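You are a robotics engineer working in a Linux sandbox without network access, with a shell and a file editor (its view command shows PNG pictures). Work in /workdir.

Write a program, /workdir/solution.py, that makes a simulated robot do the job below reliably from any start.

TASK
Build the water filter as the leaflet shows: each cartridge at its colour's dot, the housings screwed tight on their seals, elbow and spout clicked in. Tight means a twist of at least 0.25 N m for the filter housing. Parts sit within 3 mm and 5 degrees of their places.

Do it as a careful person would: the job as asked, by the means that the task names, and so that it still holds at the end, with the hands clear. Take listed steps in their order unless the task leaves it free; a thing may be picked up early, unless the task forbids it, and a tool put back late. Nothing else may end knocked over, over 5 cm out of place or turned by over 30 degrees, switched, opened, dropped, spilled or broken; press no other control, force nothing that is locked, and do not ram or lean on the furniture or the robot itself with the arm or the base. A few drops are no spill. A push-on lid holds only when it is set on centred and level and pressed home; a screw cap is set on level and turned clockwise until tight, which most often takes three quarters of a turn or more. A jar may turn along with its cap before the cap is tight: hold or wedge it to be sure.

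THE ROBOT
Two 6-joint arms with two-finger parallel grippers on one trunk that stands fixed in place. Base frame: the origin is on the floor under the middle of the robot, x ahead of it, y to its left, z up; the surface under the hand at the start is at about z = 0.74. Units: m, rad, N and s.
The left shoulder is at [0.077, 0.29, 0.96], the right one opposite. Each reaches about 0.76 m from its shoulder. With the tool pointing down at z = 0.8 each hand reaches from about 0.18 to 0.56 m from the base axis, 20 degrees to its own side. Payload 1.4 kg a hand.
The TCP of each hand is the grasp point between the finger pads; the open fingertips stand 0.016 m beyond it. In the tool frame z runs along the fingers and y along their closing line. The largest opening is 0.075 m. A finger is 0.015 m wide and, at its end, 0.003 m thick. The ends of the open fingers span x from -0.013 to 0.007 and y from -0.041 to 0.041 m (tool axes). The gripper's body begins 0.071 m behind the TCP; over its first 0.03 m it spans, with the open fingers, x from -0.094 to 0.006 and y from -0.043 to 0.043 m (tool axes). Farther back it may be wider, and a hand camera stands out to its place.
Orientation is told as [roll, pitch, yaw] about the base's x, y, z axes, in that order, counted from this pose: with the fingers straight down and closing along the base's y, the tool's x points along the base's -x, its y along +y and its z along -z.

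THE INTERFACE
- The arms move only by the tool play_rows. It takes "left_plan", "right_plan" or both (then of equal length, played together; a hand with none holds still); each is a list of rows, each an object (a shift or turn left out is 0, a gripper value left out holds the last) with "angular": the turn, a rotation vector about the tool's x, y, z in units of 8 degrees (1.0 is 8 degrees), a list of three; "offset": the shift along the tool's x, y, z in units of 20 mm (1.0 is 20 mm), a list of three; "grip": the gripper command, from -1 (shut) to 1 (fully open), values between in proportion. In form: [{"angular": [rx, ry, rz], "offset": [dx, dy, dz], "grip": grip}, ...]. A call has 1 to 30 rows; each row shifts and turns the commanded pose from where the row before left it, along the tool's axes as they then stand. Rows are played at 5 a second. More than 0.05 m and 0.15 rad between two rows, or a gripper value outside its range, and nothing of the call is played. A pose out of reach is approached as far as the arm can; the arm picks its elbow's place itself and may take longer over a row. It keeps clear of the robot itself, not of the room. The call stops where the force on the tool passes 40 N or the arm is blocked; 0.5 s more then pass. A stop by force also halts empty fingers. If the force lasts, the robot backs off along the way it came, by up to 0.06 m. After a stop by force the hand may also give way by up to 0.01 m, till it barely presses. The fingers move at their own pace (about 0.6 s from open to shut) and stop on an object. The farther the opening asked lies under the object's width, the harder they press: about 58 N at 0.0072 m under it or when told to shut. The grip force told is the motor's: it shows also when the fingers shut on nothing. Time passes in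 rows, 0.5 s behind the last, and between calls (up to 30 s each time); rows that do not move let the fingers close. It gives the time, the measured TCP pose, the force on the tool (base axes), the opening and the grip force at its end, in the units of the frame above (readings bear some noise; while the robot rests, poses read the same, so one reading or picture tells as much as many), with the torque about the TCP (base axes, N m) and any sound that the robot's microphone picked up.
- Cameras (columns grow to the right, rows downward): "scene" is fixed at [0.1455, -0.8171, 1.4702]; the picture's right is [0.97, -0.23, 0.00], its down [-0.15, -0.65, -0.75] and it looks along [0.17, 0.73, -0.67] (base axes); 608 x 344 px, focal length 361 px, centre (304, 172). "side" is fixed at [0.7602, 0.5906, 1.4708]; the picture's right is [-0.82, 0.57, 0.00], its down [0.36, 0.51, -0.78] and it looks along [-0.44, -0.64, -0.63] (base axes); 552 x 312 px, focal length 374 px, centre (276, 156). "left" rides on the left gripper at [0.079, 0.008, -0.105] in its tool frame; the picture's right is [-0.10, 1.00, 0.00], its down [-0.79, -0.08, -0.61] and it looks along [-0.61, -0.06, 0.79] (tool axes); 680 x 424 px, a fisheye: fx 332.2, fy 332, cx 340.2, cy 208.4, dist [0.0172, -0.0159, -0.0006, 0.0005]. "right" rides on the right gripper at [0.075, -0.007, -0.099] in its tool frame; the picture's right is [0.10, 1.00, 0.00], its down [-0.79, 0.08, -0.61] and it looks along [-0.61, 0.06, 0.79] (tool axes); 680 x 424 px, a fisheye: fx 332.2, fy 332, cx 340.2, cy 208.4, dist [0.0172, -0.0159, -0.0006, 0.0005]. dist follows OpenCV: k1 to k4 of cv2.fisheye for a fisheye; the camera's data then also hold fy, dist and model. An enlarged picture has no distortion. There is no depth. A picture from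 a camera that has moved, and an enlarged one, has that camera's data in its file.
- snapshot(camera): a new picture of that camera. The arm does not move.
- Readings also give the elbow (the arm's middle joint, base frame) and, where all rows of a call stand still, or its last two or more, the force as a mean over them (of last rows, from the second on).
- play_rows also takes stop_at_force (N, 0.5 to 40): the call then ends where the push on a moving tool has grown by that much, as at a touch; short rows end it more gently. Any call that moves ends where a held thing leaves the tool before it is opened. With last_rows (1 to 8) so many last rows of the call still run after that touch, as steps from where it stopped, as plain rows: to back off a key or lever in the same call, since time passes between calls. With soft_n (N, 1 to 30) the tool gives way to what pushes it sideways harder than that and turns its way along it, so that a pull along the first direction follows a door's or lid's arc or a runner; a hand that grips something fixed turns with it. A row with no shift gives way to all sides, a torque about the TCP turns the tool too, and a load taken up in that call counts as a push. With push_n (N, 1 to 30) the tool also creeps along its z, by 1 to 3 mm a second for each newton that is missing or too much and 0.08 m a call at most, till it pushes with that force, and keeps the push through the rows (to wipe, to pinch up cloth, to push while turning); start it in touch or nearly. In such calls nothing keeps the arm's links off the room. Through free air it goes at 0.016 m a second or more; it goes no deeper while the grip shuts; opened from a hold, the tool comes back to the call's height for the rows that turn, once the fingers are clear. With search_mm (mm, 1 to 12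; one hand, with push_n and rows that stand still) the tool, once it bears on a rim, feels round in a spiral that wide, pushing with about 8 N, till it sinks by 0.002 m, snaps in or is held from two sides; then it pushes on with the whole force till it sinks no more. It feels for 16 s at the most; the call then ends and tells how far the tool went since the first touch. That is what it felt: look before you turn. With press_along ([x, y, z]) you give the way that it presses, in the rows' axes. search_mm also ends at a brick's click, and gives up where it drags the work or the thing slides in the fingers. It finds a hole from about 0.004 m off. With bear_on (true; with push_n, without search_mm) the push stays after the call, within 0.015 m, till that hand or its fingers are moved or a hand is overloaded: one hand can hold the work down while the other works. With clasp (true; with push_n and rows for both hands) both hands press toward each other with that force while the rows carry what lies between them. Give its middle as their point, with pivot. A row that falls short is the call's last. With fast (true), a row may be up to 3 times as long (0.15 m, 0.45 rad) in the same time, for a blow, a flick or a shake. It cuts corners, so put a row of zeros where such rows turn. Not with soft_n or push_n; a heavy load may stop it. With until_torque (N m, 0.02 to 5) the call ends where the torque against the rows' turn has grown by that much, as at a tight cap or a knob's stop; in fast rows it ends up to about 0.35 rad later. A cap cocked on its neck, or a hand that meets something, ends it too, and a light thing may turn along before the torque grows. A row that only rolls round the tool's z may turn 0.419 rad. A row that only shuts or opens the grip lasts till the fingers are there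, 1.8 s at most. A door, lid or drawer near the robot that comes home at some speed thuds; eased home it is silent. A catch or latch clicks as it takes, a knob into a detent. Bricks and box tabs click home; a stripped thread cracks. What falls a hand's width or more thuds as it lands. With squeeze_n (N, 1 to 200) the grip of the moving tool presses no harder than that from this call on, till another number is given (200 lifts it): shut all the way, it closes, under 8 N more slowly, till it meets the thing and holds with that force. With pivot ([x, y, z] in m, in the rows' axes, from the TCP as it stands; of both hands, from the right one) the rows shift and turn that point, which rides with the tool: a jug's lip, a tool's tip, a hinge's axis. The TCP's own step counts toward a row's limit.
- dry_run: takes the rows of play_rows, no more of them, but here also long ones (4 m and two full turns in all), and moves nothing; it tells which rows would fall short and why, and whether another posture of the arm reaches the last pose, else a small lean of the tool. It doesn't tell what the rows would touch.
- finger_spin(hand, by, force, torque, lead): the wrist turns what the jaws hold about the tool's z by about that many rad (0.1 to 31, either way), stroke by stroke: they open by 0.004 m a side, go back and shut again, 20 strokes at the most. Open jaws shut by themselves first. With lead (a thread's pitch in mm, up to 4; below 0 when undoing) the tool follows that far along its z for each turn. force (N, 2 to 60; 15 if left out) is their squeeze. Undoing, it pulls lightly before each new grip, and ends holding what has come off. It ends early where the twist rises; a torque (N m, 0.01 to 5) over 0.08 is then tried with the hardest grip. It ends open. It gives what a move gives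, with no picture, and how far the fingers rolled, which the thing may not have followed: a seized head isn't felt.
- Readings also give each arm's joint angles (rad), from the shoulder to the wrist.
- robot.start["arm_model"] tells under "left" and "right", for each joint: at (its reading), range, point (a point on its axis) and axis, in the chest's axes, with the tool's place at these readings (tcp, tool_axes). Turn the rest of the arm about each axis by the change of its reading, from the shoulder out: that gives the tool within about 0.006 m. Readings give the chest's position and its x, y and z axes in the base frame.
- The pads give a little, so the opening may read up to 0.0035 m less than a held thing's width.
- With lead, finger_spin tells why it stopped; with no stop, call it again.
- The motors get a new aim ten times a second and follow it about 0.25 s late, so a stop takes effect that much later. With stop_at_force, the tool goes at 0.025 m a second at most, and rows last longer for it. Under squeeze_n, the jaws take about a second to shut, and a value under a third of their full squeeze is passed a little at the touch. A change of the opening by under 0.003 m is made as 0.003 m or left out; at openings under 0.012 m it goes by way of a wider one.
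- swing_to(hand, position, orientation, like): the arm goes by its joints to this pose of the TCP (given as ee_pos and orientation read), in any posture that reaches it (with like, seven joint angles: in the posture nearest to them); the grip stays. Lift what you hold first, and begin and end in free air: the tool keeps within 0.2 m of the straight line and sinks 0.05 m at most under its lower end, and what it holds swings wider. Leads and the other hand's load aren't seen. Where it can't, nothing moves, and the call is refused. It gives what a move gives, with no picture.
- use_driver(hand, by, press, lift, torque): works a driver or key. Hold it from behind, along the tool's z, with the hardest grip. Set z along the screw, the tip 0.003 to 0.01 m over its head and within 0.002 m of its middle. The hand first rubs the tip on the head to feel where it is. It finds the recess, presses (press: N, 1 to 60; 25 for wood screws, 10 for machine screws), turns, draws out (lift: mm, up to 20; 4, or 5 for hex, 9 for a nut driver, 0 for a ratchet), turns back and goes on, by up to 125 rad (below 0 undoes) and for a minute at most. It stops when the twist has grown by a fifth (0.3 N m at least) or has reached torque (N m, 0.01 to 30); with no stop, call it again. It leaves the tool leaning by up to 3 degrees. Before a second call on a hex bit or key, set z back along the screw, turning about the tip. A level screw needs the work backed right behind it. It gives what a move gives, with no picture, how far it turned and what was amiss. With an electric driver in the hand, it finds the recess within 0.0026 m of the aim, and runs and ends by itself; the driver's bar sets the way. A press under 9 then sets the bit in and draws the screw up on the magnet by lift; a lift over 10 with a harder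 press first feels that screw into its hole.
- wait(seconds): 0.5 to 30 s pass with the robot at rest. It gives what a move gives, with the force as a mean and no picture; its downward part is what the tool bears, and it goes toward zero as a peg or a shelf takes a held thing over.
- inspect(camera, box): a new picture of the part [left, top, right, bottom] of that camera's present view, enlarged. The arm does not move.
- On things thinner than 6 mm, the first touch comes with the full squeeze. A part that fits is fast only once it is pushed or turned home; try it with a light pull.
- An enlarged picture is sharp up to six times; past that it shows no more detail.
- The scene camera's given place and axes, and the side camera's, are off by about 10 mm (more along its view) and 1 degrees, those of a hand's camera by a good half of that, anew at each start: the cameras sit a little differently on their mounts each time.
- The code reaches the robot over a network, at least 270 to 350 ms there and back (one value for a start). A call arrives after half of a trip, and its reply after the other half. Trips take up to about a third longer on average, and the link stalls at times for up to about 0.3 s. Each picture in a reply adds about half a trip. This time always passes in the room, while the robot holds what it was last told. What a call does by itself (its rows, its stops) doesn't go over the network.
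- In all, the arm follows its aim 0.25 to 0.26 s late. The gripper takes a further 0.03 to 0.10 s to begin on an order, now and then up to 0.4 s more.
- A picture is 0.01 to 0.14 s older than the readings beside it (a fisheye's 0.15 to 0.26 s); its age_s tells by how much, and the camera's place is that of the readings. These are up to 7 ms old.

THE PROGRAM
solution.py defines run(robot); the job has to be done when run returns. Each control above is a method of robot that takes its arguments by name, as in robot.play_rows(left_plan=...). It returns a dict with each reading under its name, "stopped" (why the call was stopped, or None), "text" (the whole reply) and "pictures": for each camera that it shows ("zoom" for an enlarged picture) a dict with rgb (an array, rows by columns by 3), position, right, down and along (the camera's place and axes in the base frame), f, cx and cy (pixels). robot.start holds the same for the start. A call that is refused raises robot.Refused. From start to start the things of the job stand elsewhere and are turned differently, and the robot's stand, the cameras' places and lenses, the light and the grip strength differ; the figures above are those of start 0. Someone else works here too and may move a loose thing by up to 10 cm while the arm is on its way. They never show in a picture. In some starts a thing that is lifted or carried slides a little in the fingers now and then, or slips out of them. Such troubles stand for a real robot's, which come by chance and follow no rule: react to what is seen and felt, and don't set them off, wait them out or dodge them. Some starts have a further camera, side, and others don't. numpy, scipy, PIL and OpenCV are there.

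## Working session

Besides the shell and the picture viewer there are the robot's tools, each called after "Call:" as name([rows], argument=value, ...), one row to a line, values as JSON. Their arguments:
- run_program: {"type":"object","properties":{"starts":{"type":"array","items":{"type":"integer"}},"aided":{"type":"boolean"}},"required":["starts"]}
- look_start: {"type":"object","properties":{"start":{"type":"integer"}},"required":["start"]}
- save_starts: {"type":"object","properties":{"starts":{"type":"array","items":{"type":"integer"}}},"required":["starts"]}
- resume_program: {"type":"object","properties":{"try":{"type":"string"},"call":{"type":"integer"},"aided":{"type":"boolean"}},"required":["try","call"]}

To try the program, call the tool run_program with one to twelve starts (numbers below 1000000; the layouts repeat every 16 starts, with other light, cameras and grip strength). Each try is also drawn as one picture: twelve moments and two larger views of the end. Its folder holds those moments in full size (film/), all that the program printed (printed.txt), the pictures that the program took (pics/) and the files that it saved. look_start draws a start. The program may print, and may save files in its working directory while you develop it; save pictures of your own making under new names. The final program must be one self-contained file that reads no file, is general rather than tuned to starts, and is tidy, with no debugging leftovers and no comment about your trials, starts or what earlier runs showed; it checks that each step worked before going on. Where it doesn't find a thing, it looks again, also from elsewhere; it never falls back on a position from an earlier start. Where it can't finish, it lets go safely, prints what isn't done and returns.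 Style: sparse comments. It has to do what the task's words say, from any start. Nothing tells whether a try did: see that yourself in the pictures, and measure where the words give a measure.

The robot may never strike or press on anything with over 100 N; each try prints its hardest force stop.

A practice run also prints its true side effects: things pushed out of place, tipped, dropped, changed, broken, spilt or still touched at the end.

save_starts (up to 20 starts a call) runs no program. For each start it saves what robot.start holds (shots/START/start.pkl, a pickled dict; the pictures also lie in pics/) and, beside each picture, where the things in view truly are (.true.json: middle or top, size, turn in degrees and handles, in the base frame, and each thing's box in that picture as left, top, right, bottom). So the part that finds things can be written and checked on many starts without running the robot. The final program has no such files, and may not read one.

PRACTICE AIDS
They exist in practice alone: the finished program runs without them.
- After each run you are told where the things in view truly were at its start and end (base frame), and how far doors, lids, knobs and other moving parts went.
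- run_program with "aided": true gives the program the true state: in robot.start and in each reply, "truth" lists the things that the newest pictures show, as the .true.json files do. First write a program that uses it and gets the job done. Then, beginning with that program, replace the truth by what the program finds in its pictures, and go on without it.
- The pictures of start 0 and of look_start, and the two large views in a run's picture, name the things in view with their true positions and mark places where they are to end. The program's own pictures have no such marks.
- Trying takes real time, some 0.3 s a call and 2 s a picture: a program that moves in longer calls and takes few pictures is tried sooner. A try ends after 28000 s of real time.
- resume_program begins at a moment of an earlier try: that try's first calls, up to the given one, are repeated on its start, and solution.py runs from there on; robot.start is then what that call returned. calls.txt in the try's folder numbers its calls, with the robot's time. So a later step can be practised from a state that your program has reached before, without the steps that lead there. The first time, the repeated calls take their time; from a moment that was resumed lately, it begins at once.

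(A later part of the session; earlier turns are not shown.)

View /workdir/tmp/m0.png

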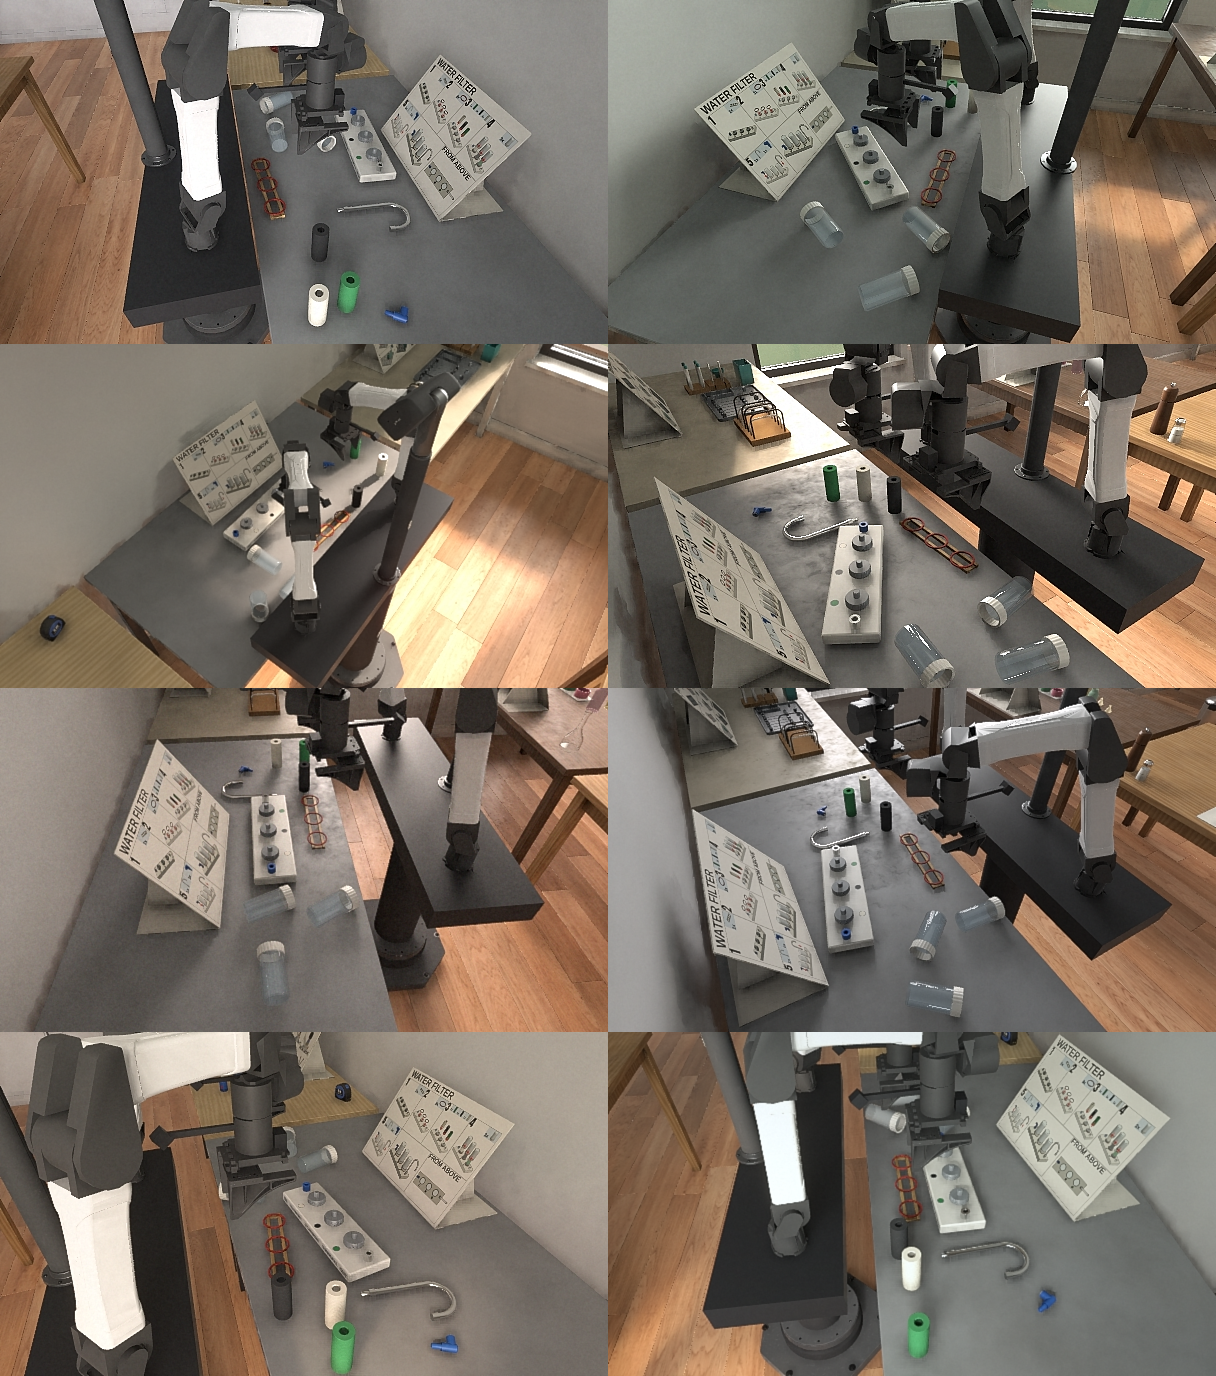

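View /workdir/tmp/m1.png

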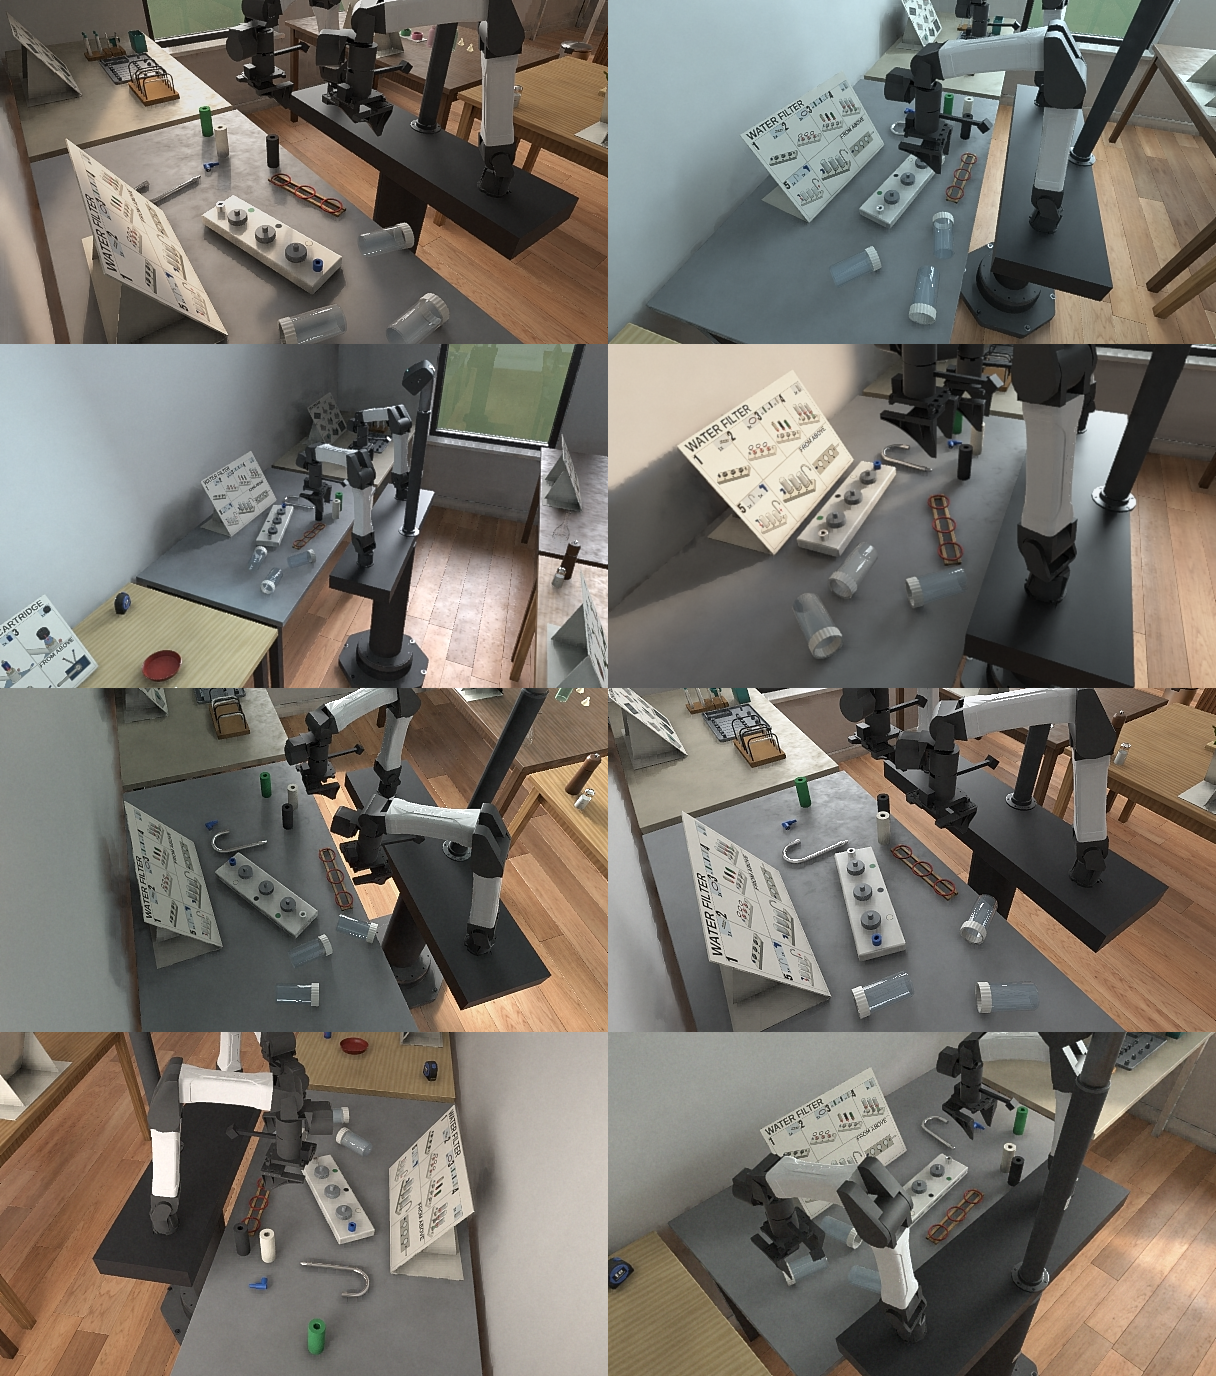

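```bash
cd /workdir; cat > solution.py <<'EOF'
import numpy as np, cv2
def run(robot):
    def z(cam, box, name):
        r = robot.inspect(camera=cam, box=box)
        p = r['pictures']['zoom']
        print(name, {k:(v if k!='rgb' else v.shape) for k,v in p.items()})
        print(r['text'])
        cv2.imwrite(name+'.png', p['rgb'][:,:,::-1])
    z('scene',[75,50,240,200],'leaflet')
    z('scene',[85,55,200,140],'leaflet_a')
    z('scene',[140,50,235,130],'leaflet_b')
    z('scene',[130,120,230,200],'leaflet_c')
    z('scene',[215,115,315,215],'base')
    z('scene',[180,190,350,320],'hous')
    z('scene',[295,140,365,215],'seals')
    print(robot.start['truth'])
    print([a for a in dir(robot) if not a.startswith('_')])
EOF
```

```text
(no output)
```

Call:
run_program(starts=[1], aided=true)

```text
start 1: the program ran to its end; ended at 3 s after 7 calls; force stops 0; side effects: none; picture: runs/002_start1/film.png
truly, at the start (base frame, m): water filter base middle [0.469, 0.025, 0.77], turned 131.0 degrees; red seal middle [0.258, 0.098, 0.751], turned -91.0 degrees; white filter cartridge middle [0.223, -0.382, 0.789], turned 133.0 degrees; red seal middle [0.256, 0.008, 0.751], turned -91.0 degrees; black filter cartridge middle [0.316, -0.201, 0.789], turned 120.0 degrees; red seal middle [0.255, -0.082, 0.751], turned -91.0 degrees; green filter cartridge middle [0.31, -0.397, 0.789], turned -3.0 degrees; filter housing middle [0.241, 0.23, 0.769], turned -35.0 degrees; filter housing middle [0.273, 0.408, 0.769], turned 39.0 degrees; filter housing middle [0.485, 0.29, 0.769], turned 146.0 degrees; swan-neck spout middle [0.493, -0.259, 0.747], turned -86.0 degrees; blue inlet elbow middle [0.407, -0.403, 0.748], turned -104.0 degrees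; wooden rest middle [0.256, 0.008, 0.744], turned -91.0 degrees
truly, at the end (base frame, m): water filter base middle [0.469, 0.025, 0.77], turned 131.0 degrees; red seal middle [0.258, 0.098, 0.751], turned -91.0 degrees; white filter cartridge middle [0.223, -0.382, 0.789], turned 133.0 degrees; red seal middle [0.256, 0.008, 0.751], turned -91.0 degrees; black filter cartridge middle [0.316, -0.201, 0.789], turned 120.0 degrees; red seal middle [0.255, -0.082, 0.751], turned -91.0 degrees; green filter cartridge middle [0.31, -0.397, 0.789], turned -3.0 degrees; filter housing middle [0.241, 0.23, 0.769], turned -35.0 degrees; filter housing middle [0.273, 0.408, 0.769], turned 39.0 degrees; filter housing middle [0.485, 0.29, 0.769], turned 146.0 degrees; swan-neck spout middle [0.493, -0.259, 0.747], turned -86.0 degrees; blue inlet elbow middle [0.407, -0.403, 0.748], turned -104.0 degrees; wooden rest middle [0.256, 0.008, 0.744], turned -91.0 degrees
right': array([-0.9561, -0.293 ,  0.    ]), 'down': array([-0.1946,  0.6353, -0.7474]), 'along': array([ 0.2189, -0.7146, -0.6644]), 'f': 958.0, 'cx': 407.2, 'cy': -47.6, 'age_s': 0.038, 'rgb': (344, 608, 3)}
2.65 times; it has an f, cx and cy of its own
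seals {'position': array([0.1067, 0.7778, 1.4346]), 'right': array([-0.9561, -0.293 ,  0.    ]), 'down': array([-0.1946,  0.6353, -0.7474]), 'along': array([ 0.2189, -0.7146, -0.6644]), 'f': 1660.5, 'cx': 184.7, 'cy': 146.8, 'age_s': 0.027, 'rgb': (344, 608, 3)}
4.59 times; it has an f, cx and cy of its own
[{'name': 'water filter base', 'centre': [0.469, 0.025, 0.77], 'size': [0.35, 0.11, 0.06], 'yaw': 131.0, 'tilt': 0, 'foot_top_z': [0.74, 0.8]}, {'name': 'red seal', 'centre': [0.258, 0.098, 0.751], 'size': [0.057, 0.057, 0.004], 'yaw': -91.0, 'tilt': 0, 'foot_top_z': [0.749, 0.753]}, {'name': 'white filter cartridge', 'centre': [0.223, -0.382, 0.789], 'size': [0.037, 0.037, 0.098], 'yaw': 133.0, 'tilt': 0, 'foot_top_z': [0.74, 0.838]}, {'name': 'red seal', 'centre': [0.256, 0.008, 0.751], 'size': [0.057, 0.057, 0.004], 'yaw': -91.0, 'tilt': 0, 'foot_top_z': [0.749, 0.753]}, {'name': 'black filter cartridge', 'centre': [0.316, -0.201, 0.789], 'size': [0.037, 0.037, 0.098], 'yaw': 120.0, 'tilt': 0, 'foot_top_z': [0.74, 0.838]}, {'name': 'red seal', 'centre': [0.255, -0.082, 0.751], 'size': [0.057, 0.057, 0.004], 'yaw': -91.0, 'tilt': 0, 'foot_top_z': [0.749, 0.753]}, {'name': 'green filter cartridge', 'centre': [0.31, -0.397, 0.789], 'size': [0.037, 0.037, 0.098], 'yaw': -3.0, 'tilt': 0, 'foot_top_z': [0.74, 0.838]}, {'name': 'filter housing', 'centre': [0.241, 0.23, 0.769], 'size': [0.058, 0.058, 0.117], 'yaw': -35.0, 'tilt': 91, 'foot_top_z': [0.739, 0.798]}, {'name': 'filter housing', 'centre': [0.273, 0.408, 0.769], 'size': [0.058, 0.058, 0.117], 'yaw': 39.0, 'tilt': 91, 'foot_top_z': [0.739, 0.798]}, {'name': 'filter housing', 'centre': [0.485, 0.29, 0.769], 'size': [0.058, 0.058, 0.117], 'yaw': 146.0, 'tilt': 91, 'foot_top_z': [0.739, 0.798]}, {'name': 'swan-neck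 spout', 'centre': [0.493, -0.259, 0.747], 'size': [0.099, 0.015, 0.189], 'yaw': -86.0, 'tilt': 91, 'foot_top_z': [0.738, 0.757]}, {'name': 'blue inlet elbow', 'centre': [0.407, -0.403, 0.748], 'size': [0.032, 0.016, 0.046], 'yaw': -104.0, 'tilt': 90, 'foot_top_z': [0.74, 0.756]}, {'name': 'wooden rest', 'centre': [0.256, 0.008, 0.744], 'size': [0.25, 0.038, 0.009], 'yaw': -91.0, 'tilt': 0, 'foot_top_z': [0.74, 0.749]}]
['Refused', 'start']
```

```bash
cd /workdir; ls -R runs/002_start1; cat runs/002_start1/calls.txt; python3 -c "
import cv2,numpy as np
d='runs/002_start1/'
ims=[cv2.imread(d+n+'.png') for n in ['leaflet','leaflet_a','leaflet_b','leaflet_c','base','hous']]
print([i.shape for i in ims])
ims=[cv2.resize(i,(608,344)) for i in ims]
cv2.imwrite('tmp/m.png',cv2.resize(np.vstack([np.hstack(ims[i:i+2]) for i in range(0,6,2)]),None,fx=1.3,fy=1.3,interpolation=cv2.INTER_CUBIC))
"
```

```text
runs/002_start1:
base.png
calls.txt
film
film.png
hous.png
leaflet.png
leaflet_a.png
leaflet_b.png
leaflet_c.png
pics
printed.txt
seals.png
solution.py

runs/002_start1/film:
00_0s.png
01_0s.png
02_0s.png
03_0s.png
04_0s.png
05_0s.png
06_3s.png
07_3s.png
08_3s.png
09_3s.png
10_3s.png
11_3s.png

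runs/002_start1/pics:
000_left.json
000_left.png
000_right.json
000_right.png
000_scene.json
000_scene.png
000_side.json
000_side.png
001_zoom.json
001_zoom.png
002_zoom.json
002_zoom.png
003_zoom.json
003_zoom.png
004_zoom.json
004_zoom.png
005_zoom.json
005_zoom.png
006_zoom.json
006_zoom.png
007_zoom.json
007_zoom.png
1 0.2 s inspect
2 0.6 s inspect
3 1.1 s inspect
4 1.6 s inspect
5 2.1 s inspect
6 2.6 s inspect
7 3.1 s inspect
[(344, 608, 3), (344, 608, 3), (344, 608, 3), (344, 608, 3), (344, 608, 3), (344, 608, 3)]
```

View /workdir/tmp/m.png

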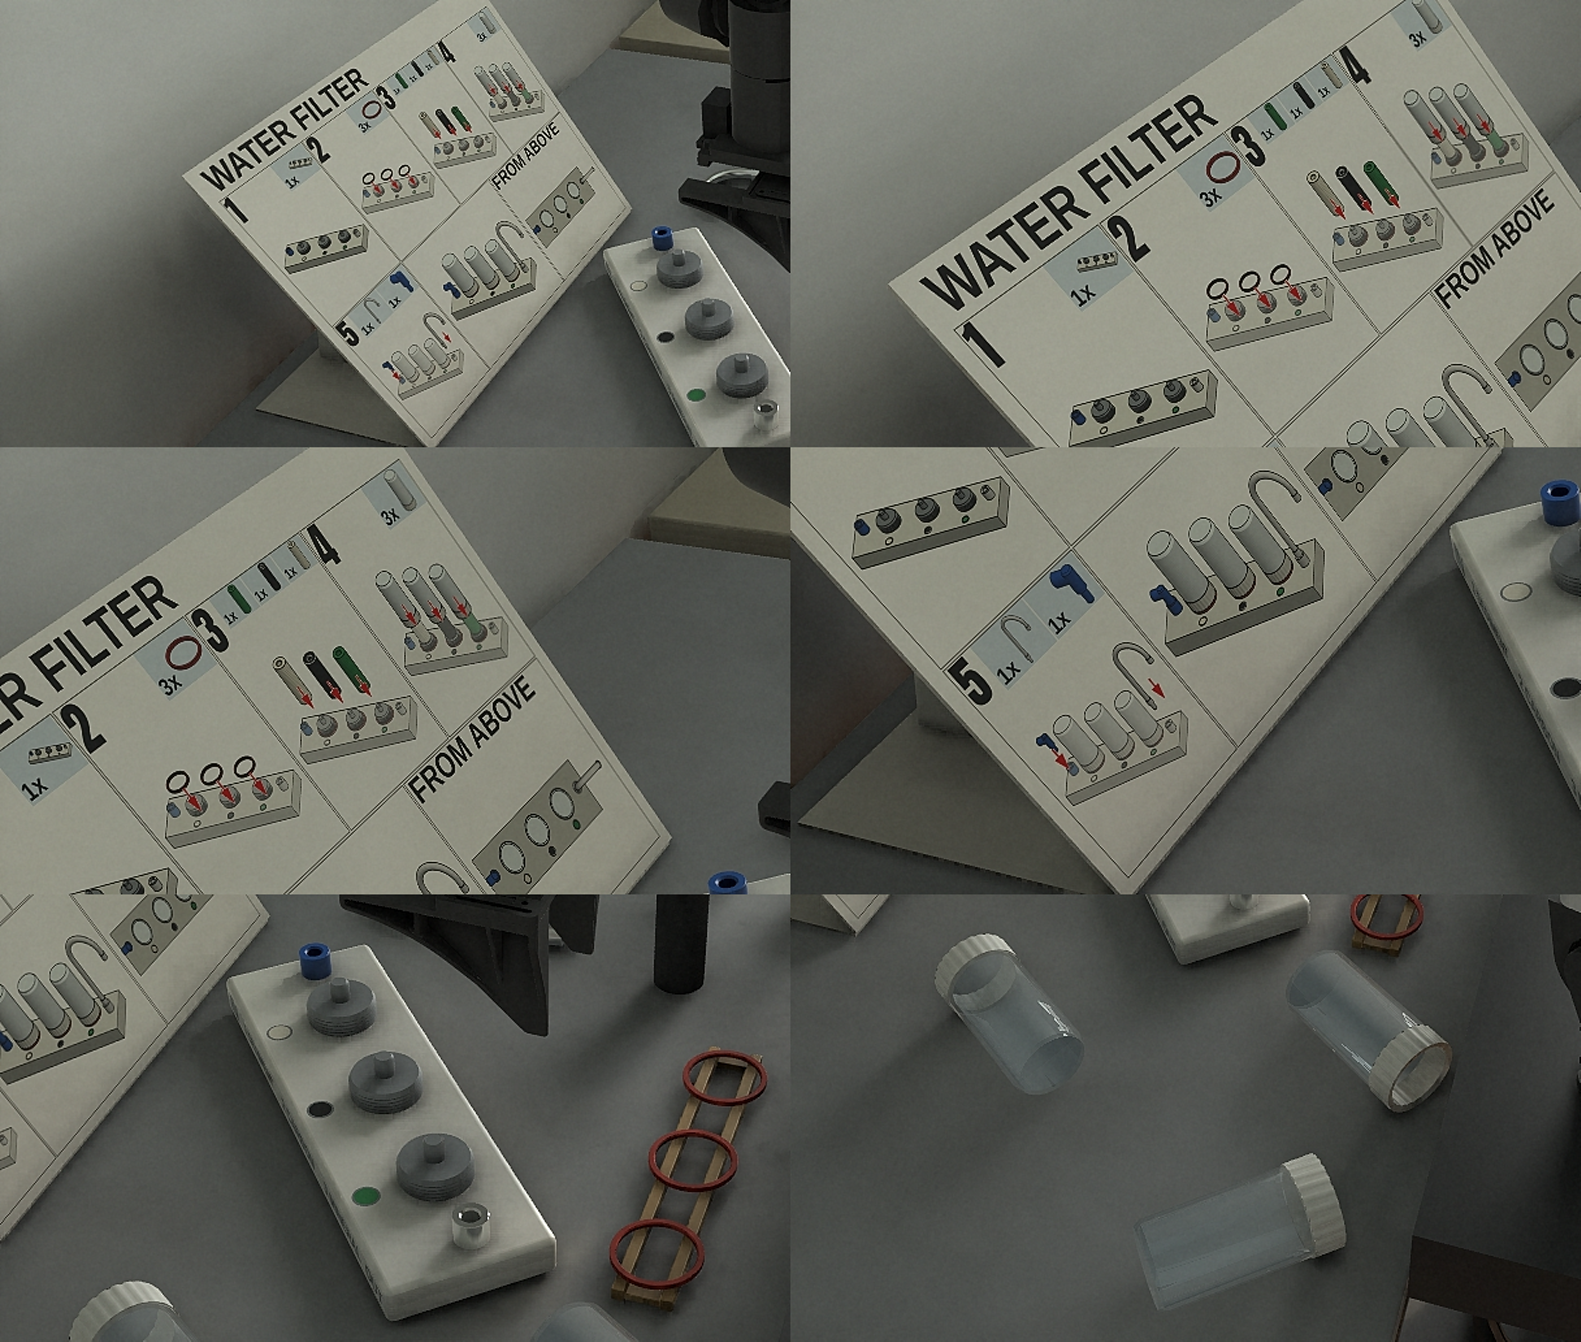

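View /workdir/runs/002_start1/film.png

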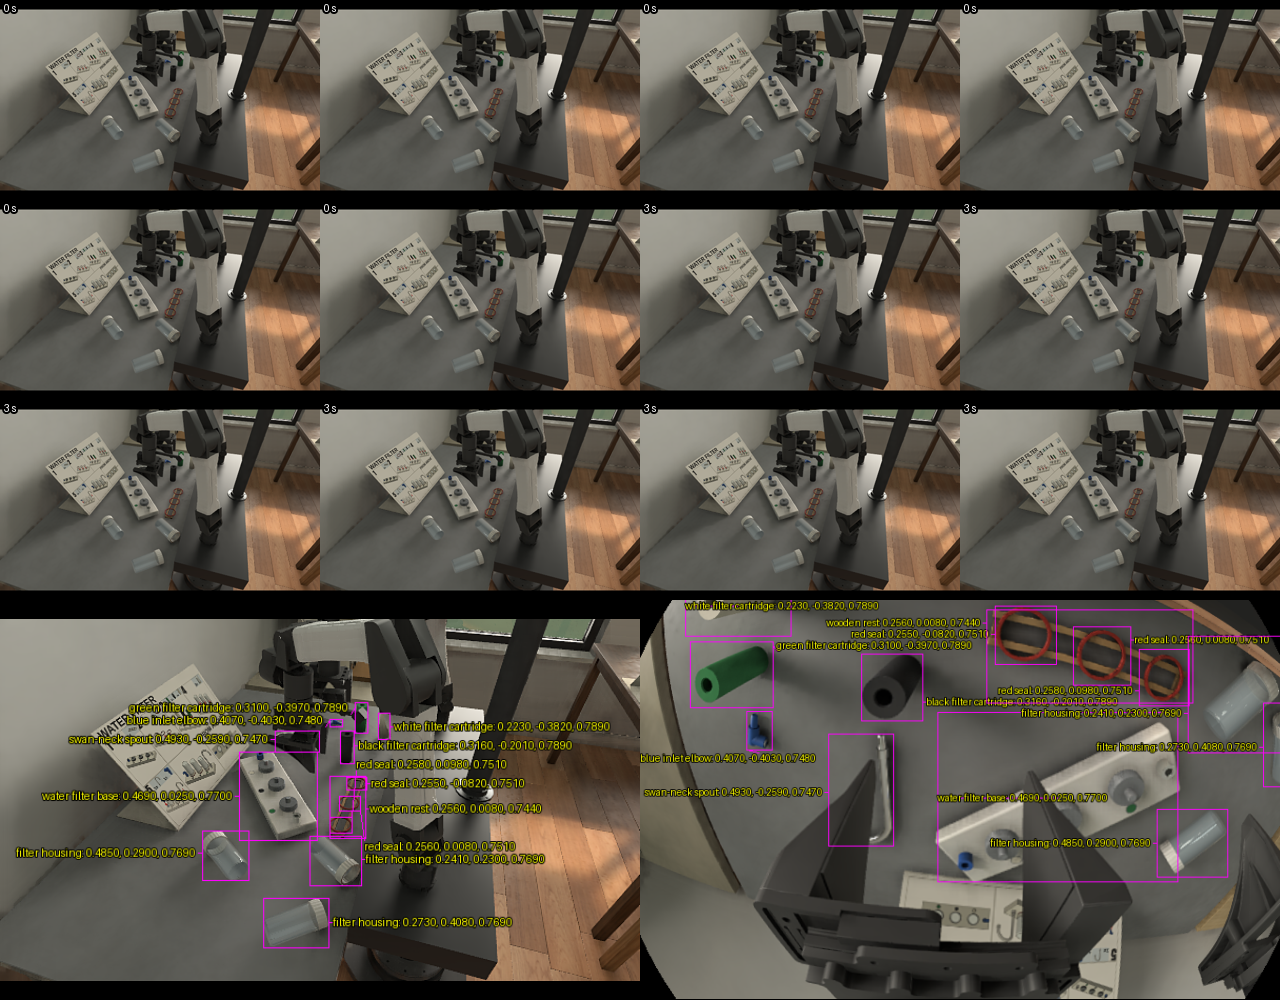

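```bash
cd /workdir; cat > solution.py <<'EOF'
import numpy as np, cv2, time
def run(robot):
    def show(tag, r, t0):
        print('==',tag, round(time.time()-t0,2), list(r.get('pictures',{}).keys()), r['stopped'])
        print(r['text'])
    def call(name, **k):
        t0=time.time()
        try:
            r=getattr(robot,name)(**k)
        except robot.Refused as e:
            print('refused',name,e); return None
        show(name,r,t0); return r
    print(robot.start['text'])
    r=call('play_rows', right_plan=[{'offset':[-1,0,0]}]*5)
    print(r.keys())
    r=call('play_rows', right_plan=[{'offset':[0,0,0]}]*2)
    r=call('play_rows', right_plan=[{'offset':[0,0,1]}]*3)
    r=call('play_rows', right_plan=[{'offset':[0,0,-1]}]*3)
    r=call('play_rows', right_plan=[{'offset':[1,0,0]}]*5)
    r=call('swing_to', hand='right', position=[0.45,-0.25,0.9], orientation=[0,0,0])
    r=call('dry_run', right_plan=[{'offset':[-5,0,0]}]*5)
    print(r.keys())
    r=call('wait', seconds=0.5)
    r=call('snapshot', camera='right')
    r=call('inspect', camera='right', box=[240,140,440,280])
    r=call('play_rows', right_plan=[{'grip':-1}])
    r=call('play_rows', right_plan=[{'grip':0}], left_plan=[{'grip':0}])
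EOF
```

```text
(no output)
```

Call:
run_program(starts=[1], aided=true)

```text
start 1: the program ran to its end; ended at 15 s after 12 calls; force stops 0; side effects: none; picture: runs/003_start1/film.png
truly, at the start (base frame, m): water filter base middle [0.469, 0.025, 0.77], turned 131.0 degrees; red seal middle [0.258, 0.098, 0.751], turned -91.0 degrees; white filter cartridge middle [0.223, -0.382, 0.789], turned 133.0 degrees; red seal middle [0.256, 0.008, 0.751], turned -91.0 degrees; black filter cartridge middle [0.316, -0.201, 0.789], turned 120.0 degrees; red seal middle [0.255, -0.082, 0.751], turned -91.0 degrees; green filter cartridge middle [0.31, -0.397, 0.789], turned -3.0 degrees; filter housing middle [0.241, 0.23, 0.769], turned -35.0 degrees; filter housing middle [0.273, 0.408, 0.769], turned 39.0 degrees; filter housing middle [0.485, 0.29, 0.769], turned 146.0 degrees; swan-neck spout middle [0.493, -0.259, 0.747], turned -86.0 degrees; blue inlet elbow middle [0.407, -0.403, 0.748], turned -104.0 degrees; wooden rest middle [0.256, 0.008, 0.744], turned -91.0 degrees
truly, at the end (base frame, m): water filter base middle [0.469, 0.025, 0.77], turned 131.0 degrees; red seal middle [0.258, 0.098, 0.751], turned -91.0 degrees; white filter cartridge middle [0.223, -0.382, 0.789], turned 133.0 degrees; red seal middle [0.256, 0.008, 0.751], turned -91.0 degrees; black filter cartridge middle [0.316, -0.201, 0.789], turned 120.0 degrees; red seal middle [0.255, -0.082, 0.751], turned -91.0 degrees; green filter cartridge middle [0.31, -0.397, 0.789], turned -3.0 degrees; filter housing middle [0.241, 0.23, 0.769], turned -35.0 degrees; filter housing middle [0.273, 0.408, 0.769], turned 39.0 degrees; filter housing middle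 [0.485, 0.29, 0.769], turned 146.0 degrees; swan-neck spout middle [0.493, -0.259, 0.747], turned -86.0 degrees; blue inlet elbow middle [0.407, -0.403, 0.748], turned -104.0 degrees; wooden rest middle [0.256, 0.008, 0.744], turned -91.0 degrees; leaflet middle [0.745, 0.02, 0.873], turned -91.0 degrees
_force: 0.1
left_joint angles: [0.536, 0.258, 0.0, 1.571, 1.297, 1.557, 0.532]
left_elbow: [0.135, 0.255, 1.215]
right_ee_pos: [0.451, -0.2507, 0.9012]
right_orientation: [0.005, -0.012, -0.005]
right_force: [-3.3, -1.0, -1.5]
right_mean force: [-3.65, -0.96, -0.68]
right_moment: [0.04, -0.05, -0.03]
right_gripper_width: 0.0751
right_grasp_force: 0.0
right_joint angles: [0.11, 0.668, 0.0, 1.243, 1.216, 1.567, 0.115]
right_elbow: [0.2419, -0.28, 1.1669]
chest position: [-0.0003, 0.0002, 0.9598]
chest axes: [[1.0, 0.0, 0.0], [0.0, 1.0, 0.0], [0.0, 0.0, 1.0]]
== snapshot 1.32 ['right'] None
taken
== inspect 1.32 ['zoom'] None
3.25 times; it has an f, cx and cy of its own
== play_rows 0.78 [] None
time_s: 12.9
left_ee_pos: [0.3101, 0.1227, 0.9698]
left_orientation: [-0.019, -0.007, -0.005]
left_force: [0.0, 1.0, -0.1]
left_mean force: [-0.2, 0.24, -0.11]
left_moment: [0.06, 0.03, 0.0]
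left_gripper_width: 0.0751
left_grasp_force: 0.1
left_joint angles: [0.538, 0.258, 0.0, 1.571, 1.297, 1.557, 0.532]
left_elbow: [0.135, 0.255, 1.215]
right_ee_pos: [0.4502, -0.2507, 0.9023]
right_orientation: [0.005, -0.007, -0.005]
right_force: [-4.4, -0.9, -0.3]
right_mean force: [-5.06, -1.02, -0.99]
right_moment: [0.02, -0.03, -0.05]
right_gripper_width: 0.0
right_grasp_force: 43.6
right_joint angles: [0.11, 0.67, 0.0, 1.236, 1.229, 1.566, 0.115]
right_elbow: [0.243, -0.28, 1.167]
right joints allow a turn about the tool's z of: [1.92, -2.269]
chest position: [-0.0003, 0.0002, 0.9598]
chest axes: [[1.0, 0.0, 0.0], [0.0, 1.0, 0.0], [0.0, 0.0, 1.0]]
== play_rows 0.61 [] None
time_s: 14.3
left_ee_pos: [0.3101, 0.1227, 0.9698]
left_orientation: [-0.019, -0.007, -0.003]
left_force: [-0.2, 0.5, -0.3]
left_mean force: [-0.06, -0.1, 0.16]
left_moment: [-0.04, 0.03, 0.01]
left_gripper_width: 0.0381
left_grasp_force: 0.1
left_joint angles: [0.536, 0.258, 0.0, 1.571, 1.297, 1.557, 0.532]
left_elbow: [0.135, 0.255, 1.215]
right_ee_pos: [0.4503, -0.2507, 0.9023]
right_orientation: [0.005, -0.007, -0.005]
right_force: [-4.3, -0.7, -1.0]
right_mean force: [-4.2, -0.75, -1.0]
right_moment: [-0.01, -0.01, -0.04]
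right_gripper_width: 0.0381
right_grasp_force: 0.0
right_joint angles: [0.112, 0.67, 0.0, 1.236, 1.227, 1.566, 0.115]
right_elbow: [0.243, -0.28, 1.167]
left joints allow a turn about the tool's z of: [2.793, -1.571]
right joints allow a turn about the tool's z of: [1.92, -2.269]
chest position: [-0.0003, 0.0002, 0.9598]
chest axes: [[1.0, 0.0, 0.0], [0.0, 1.0, 0.0], [0.0, 0.0, 1.0]]
```

```bash
cd /workdir; cat runs/003_start1/printed.txt | grep -v '^left_' | cut -c1-400; ls runs/003_start1/pics; cat runs/003_start1/calls.txt
```

```text
time_s: 0.0
right_ee_pos: [0.3074, -0.1305, 0.9697]
right_orientation: [0.018, -0.011, 0.003]
right_force: [0.3, -0.3, -0.7]
right_moment: [0.01, 0.0, 0.02]
right_gripper_width: 0.0751
right_grasp_force: 0.1
right_joint angles: [0.522, 0.232, 0.0, 1.604, 1.288, 1.56, 0.518]
right_elbow: [0.13, -0.2601, 1.2172]
chest position: [-0.0003, 0.0002, 0.9598]
chest axes: [[1.0, -0.0002, 0.0], [0.0002, 1.0, 0.0], [0.0, 0.0, 1.0]]
== play_rows 0.88 [] None
time_s: 1.7
right_ee_pos: [0.4086, -0.1275, 0.9723]
right_orientation: [0.021, -0.025, 0.0]
right_force: [-8.9, -3.0, -4.2]
right_moment: [0.02, -0.1, -0.07]
right_gripper_width: 0.0751
right_grasp_force: 0.2
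right_joint angles: [0.41, 0.613, 0.0, 1.049, 1.449, 1.56, 0.41]
right_elbow: [0.2179, -0.231, 1.1761]
right joints allow a turn about the tool's z of: [1.571, -2.443]
chest position: [-0.0003, 0.0002, 0.9598]
chest axes: [[1.0, 0.0, 0.0], [0.0, 1.0, 0.0], [0.0, 0.0, 1.0]]
dict_keys(['stopped', 'text', 'time_s', 'left_ee_pos', 'left_orientation', 'left_force', 'left_moment', 'left_gripper_width', 'left_grasp_force', 'left_joint angles', 'left_elbow', 'right_ee_pos', 'right_orientation', 'right_force', 'right_moment', 'right_gripper_width', 'right_grasp_force', 'right_joint angles', 'right_elbow', "right joints allow a turn about the tool's z of", 'chest position', '
== play_rows 0.48 [] None
time_s: 3.0
right_ee_pos: [0.4089, -0.1274, 0.9723]
right_orientation: [0.021, -0.026, 0.0]
right_force: [-6.4, -2.6, -3.9]
right_mean force: [-6.46, -1.99, -3.0]
right_moment: [0.02, -0.08, -0.07]
right_gripper_width: 0.0751
right_grasp_force: 0.0
right_joint angles: [0.41, 0.613, 0.0, 1.049, 1.449, 1.562, 0.41]
right_elbow: [0.2179, -0.231, 1.1761]
right joints allow a turn about the tool's z of: [1.571, -2.443]
chest position: [-0.0003, 0.0002, 0.9598]
chest axes: [[1.0, 0.0, 0.0], [0.0, 1.0, 0.0], [0.0, 0.0, 1.0]]
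== play_rows 0.6 [] None
time_s: 4.4
right_ee_pos: [0.4071, -0.1278, 0.9103]
right_orientation: [0.012, -0.005, 0.0]
right_force: [4.3, 1.8, 2.9]
right_moment: [-0.06, 0.06, -0.04]
right_gripper_width: 0.0751
right_grasp_force: 0.0
right_joint angles: [0.41, 0.621, 0.0, 1.285, 1.225, 1.562, 0.41]
right_elbow: [0.2189, -0.231, 1.175]
right joints allow a turn about the tool's z of: [1.571, -2.443]
chest position: [-0.0003, 0.0002, 0.9598]
chest axes: [[1.0, 0.0, 0.0], [0.0, 1.0, 0.0], [0.0, 0.0, 1.0]]
== play_rows 0.49 [] None
time_s: 5.8
right_ee_pos: [0.4071, -0.1292, 0.9716]
right_orientation: [0.018, -0.016, 0.0]
right_force: [-9.9, -1.8, -5.5]
right_moment: [0.02, -0.06, -0.07]
right_gripper_width: 0.0751
right_grasp_force: 0.0
right_joint angles: [0.408, 0.613, 0.0, 1.052, 1.454, 1.562, 0.408]
right_elbow: [0.218, -0.232, 1.1758]
right joints allow a turn about the tool's z of: [1.571, -2.443]
chest position: [-0.0003, 0.0002, 0.9598]
chest axes: [[1.0, 0.0, 0.0], [0.0, 1.0, 0.0], [0.0, 0.0, 1.0]]
== play_rows 1.03 [] None
time_s: 7.6
right_ee_pos: [0.3074, -0.1338, 0.9674]
right_orientation: [0.01, 0.002, 0.005]
right_force: [7.1, 3.3, 2.7]
right_moment: [-0.07, 0.11, 0.09]
right_gripper_width: 0.0751
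right_grasp_force: 0.2
right_joint angles: [0.513, 0.239, 0.0, 1.606, 1.292, 1.56, 0.508]
right_elbow: [0.1322, -0.2589, 1.216]
right joints allow a turn about the tool's z of: [1.571, -2.618]
chest position: [-0.0003, 0.0002, 0.9598]
chest axes: [[1.0, 0.0, 0.0], [0.0, 1.0, 0.0], [0.0, 0.0, 1.0]]
== swing_to 0.53 [] None
time_s: 9.0
right_ee_pos: [0.4507, -0.2506, 0.9012]
right_orientation: [0.007, -0.012, -0.005]
right_force: [-7.5, -1.6, -3.1]
right_moment: [0.03, -0.03, -0.08]
right_gripper_width: 0.0751
right_grasp_force: 0.0
right_joint angles: [0.112, 0.668, 0.0, 1.243, 1.218, 1.566, 0.115]
right_elbow: [0.2419, -0.28, 1.1669]
chest position: [-0.0003, 0.0002, 0.9598]
chest axes: [[1.0, -0.0001, 0.0], [0.0001, 1.0, 0.0], [0.0, 0.0, 1.0]]
== dry_run 0.27 [] None
right hand would fall short: row 1, 2, 3, 4, 5 (row 1: joint 4 at its end (1 is at the shoulder); short by 0.038 m and 0.0 rad; no clear posture reaches the last pose from here)
dict_keys(['stopped', 'text', 'right hand would fall short', 'truth', 'pictures'])
== wait 0.53 [] None
time_s: 10.6
right_ee_pos: [0.451, -0.2507, 0.9012]
right_orientation: [0.005, -0.012, -0.005]
right_force: [-3.3, -1.0, -1.5]
right_mean force: [-3.65, -0.96, -0.68]
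right_moment: [0.04, -0.05, -0.03]
right_gripper_width: 0.0751
right_grasp_force: 0.0
right_joint angles: [0.11, 0.668, 0.0, 1.243, 1.216, 1.567, 0.115]
right_elbow: [0.2419, -0.28, 1.1669]
chest position: [-0.0003, 0.0002, 0.9598]
chest axes: [[1.0, 0.0, 0.0], [0.0, 1.0, 0.0], [0.0, 0.0, 1.0]]
== snapshot 1.32 ['right'] None
taken
== inspect 1.32 ['zoom'] None
3.25 times; it has an f, cx and cy of its own
== play_rows 0.78 [] None
time_s: 12.9
right_ee_pos: [0.4502, -0.2507, 0.9023]
right_orientation: [0.005, -0.007, -0.005]
right_force: [-4.4, -0.9, -0.3]
right_mean force: [-5.06, -1.02, -0.99]
right_moment: [0.02, -0.03, -0.05]
right_gripper_width: 0.0
right_grasp_force: 43.6
right_joint angles: [0.11, 0.67, 0.0, 1.236, 1.229, 1.566, 0.115]
right_elbow: [0.243, -0.28, 1.167]
right joints allow a turn about the tool's z of: [1.92, -2.269]
chest position: [-0.0003, 0.0002, 0.9598]
chest axes: [[1.0, 0.0, 0.0], [0.0, 1.0, 0.0], [0.0, 0.0, 1.0]]
== play_rows 0.61 [] None
time_s: 14.3
right_ee_pos: [0.4503, -0.2507, 0.9023]
right_orientation: [0.005, -0.007, -0.005]
right_force: [-4.3, -0.7, -1.0]
right_mean force: [-4.2, -0.75, -1.0]
right_moment: [-0.01, -0.01, -0.04]
right_gripper_width: 0.0381
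right_grasp_force: 0.0
right_joint angles: [0.112, 0.67, 0.0, 1.236, 1.227, 1.566, 0.115]
right_elbow: [0.243, -0.28, 1.167]
left joints allow a turn about the tool's z of: [2.793, -1.571]
right joints allow a turn about the tool's z of: [1.92, -2.269]
chest position: [-0.0003, 0.0002, 0.9598]
chest axes: [[1.0, 0.0, 0.0], [0.0, 1.0, 0.0], [0.0, 0.0, 1.0]]
000_left.json
000_left.png
000_right.json
000_right.png
000_scene.json
000_scene.png
000_side.json
000_side.png
010_right.json
010_right.png
012_zoom.json
012_zoom.png
1 1.7 s play_rows
2 3.0 s play_rows
3 4.4 s play_rows
4 5.8 s play_rows
5 7.6 s play_rows
6 9.0 s swing_to
7 9.3 s dry_run
8 10.6 s wait
9 10.9 s snapshot
10 11.3 s inspect
11 12.9 s play_rows
12 14.3 s play_rows
```

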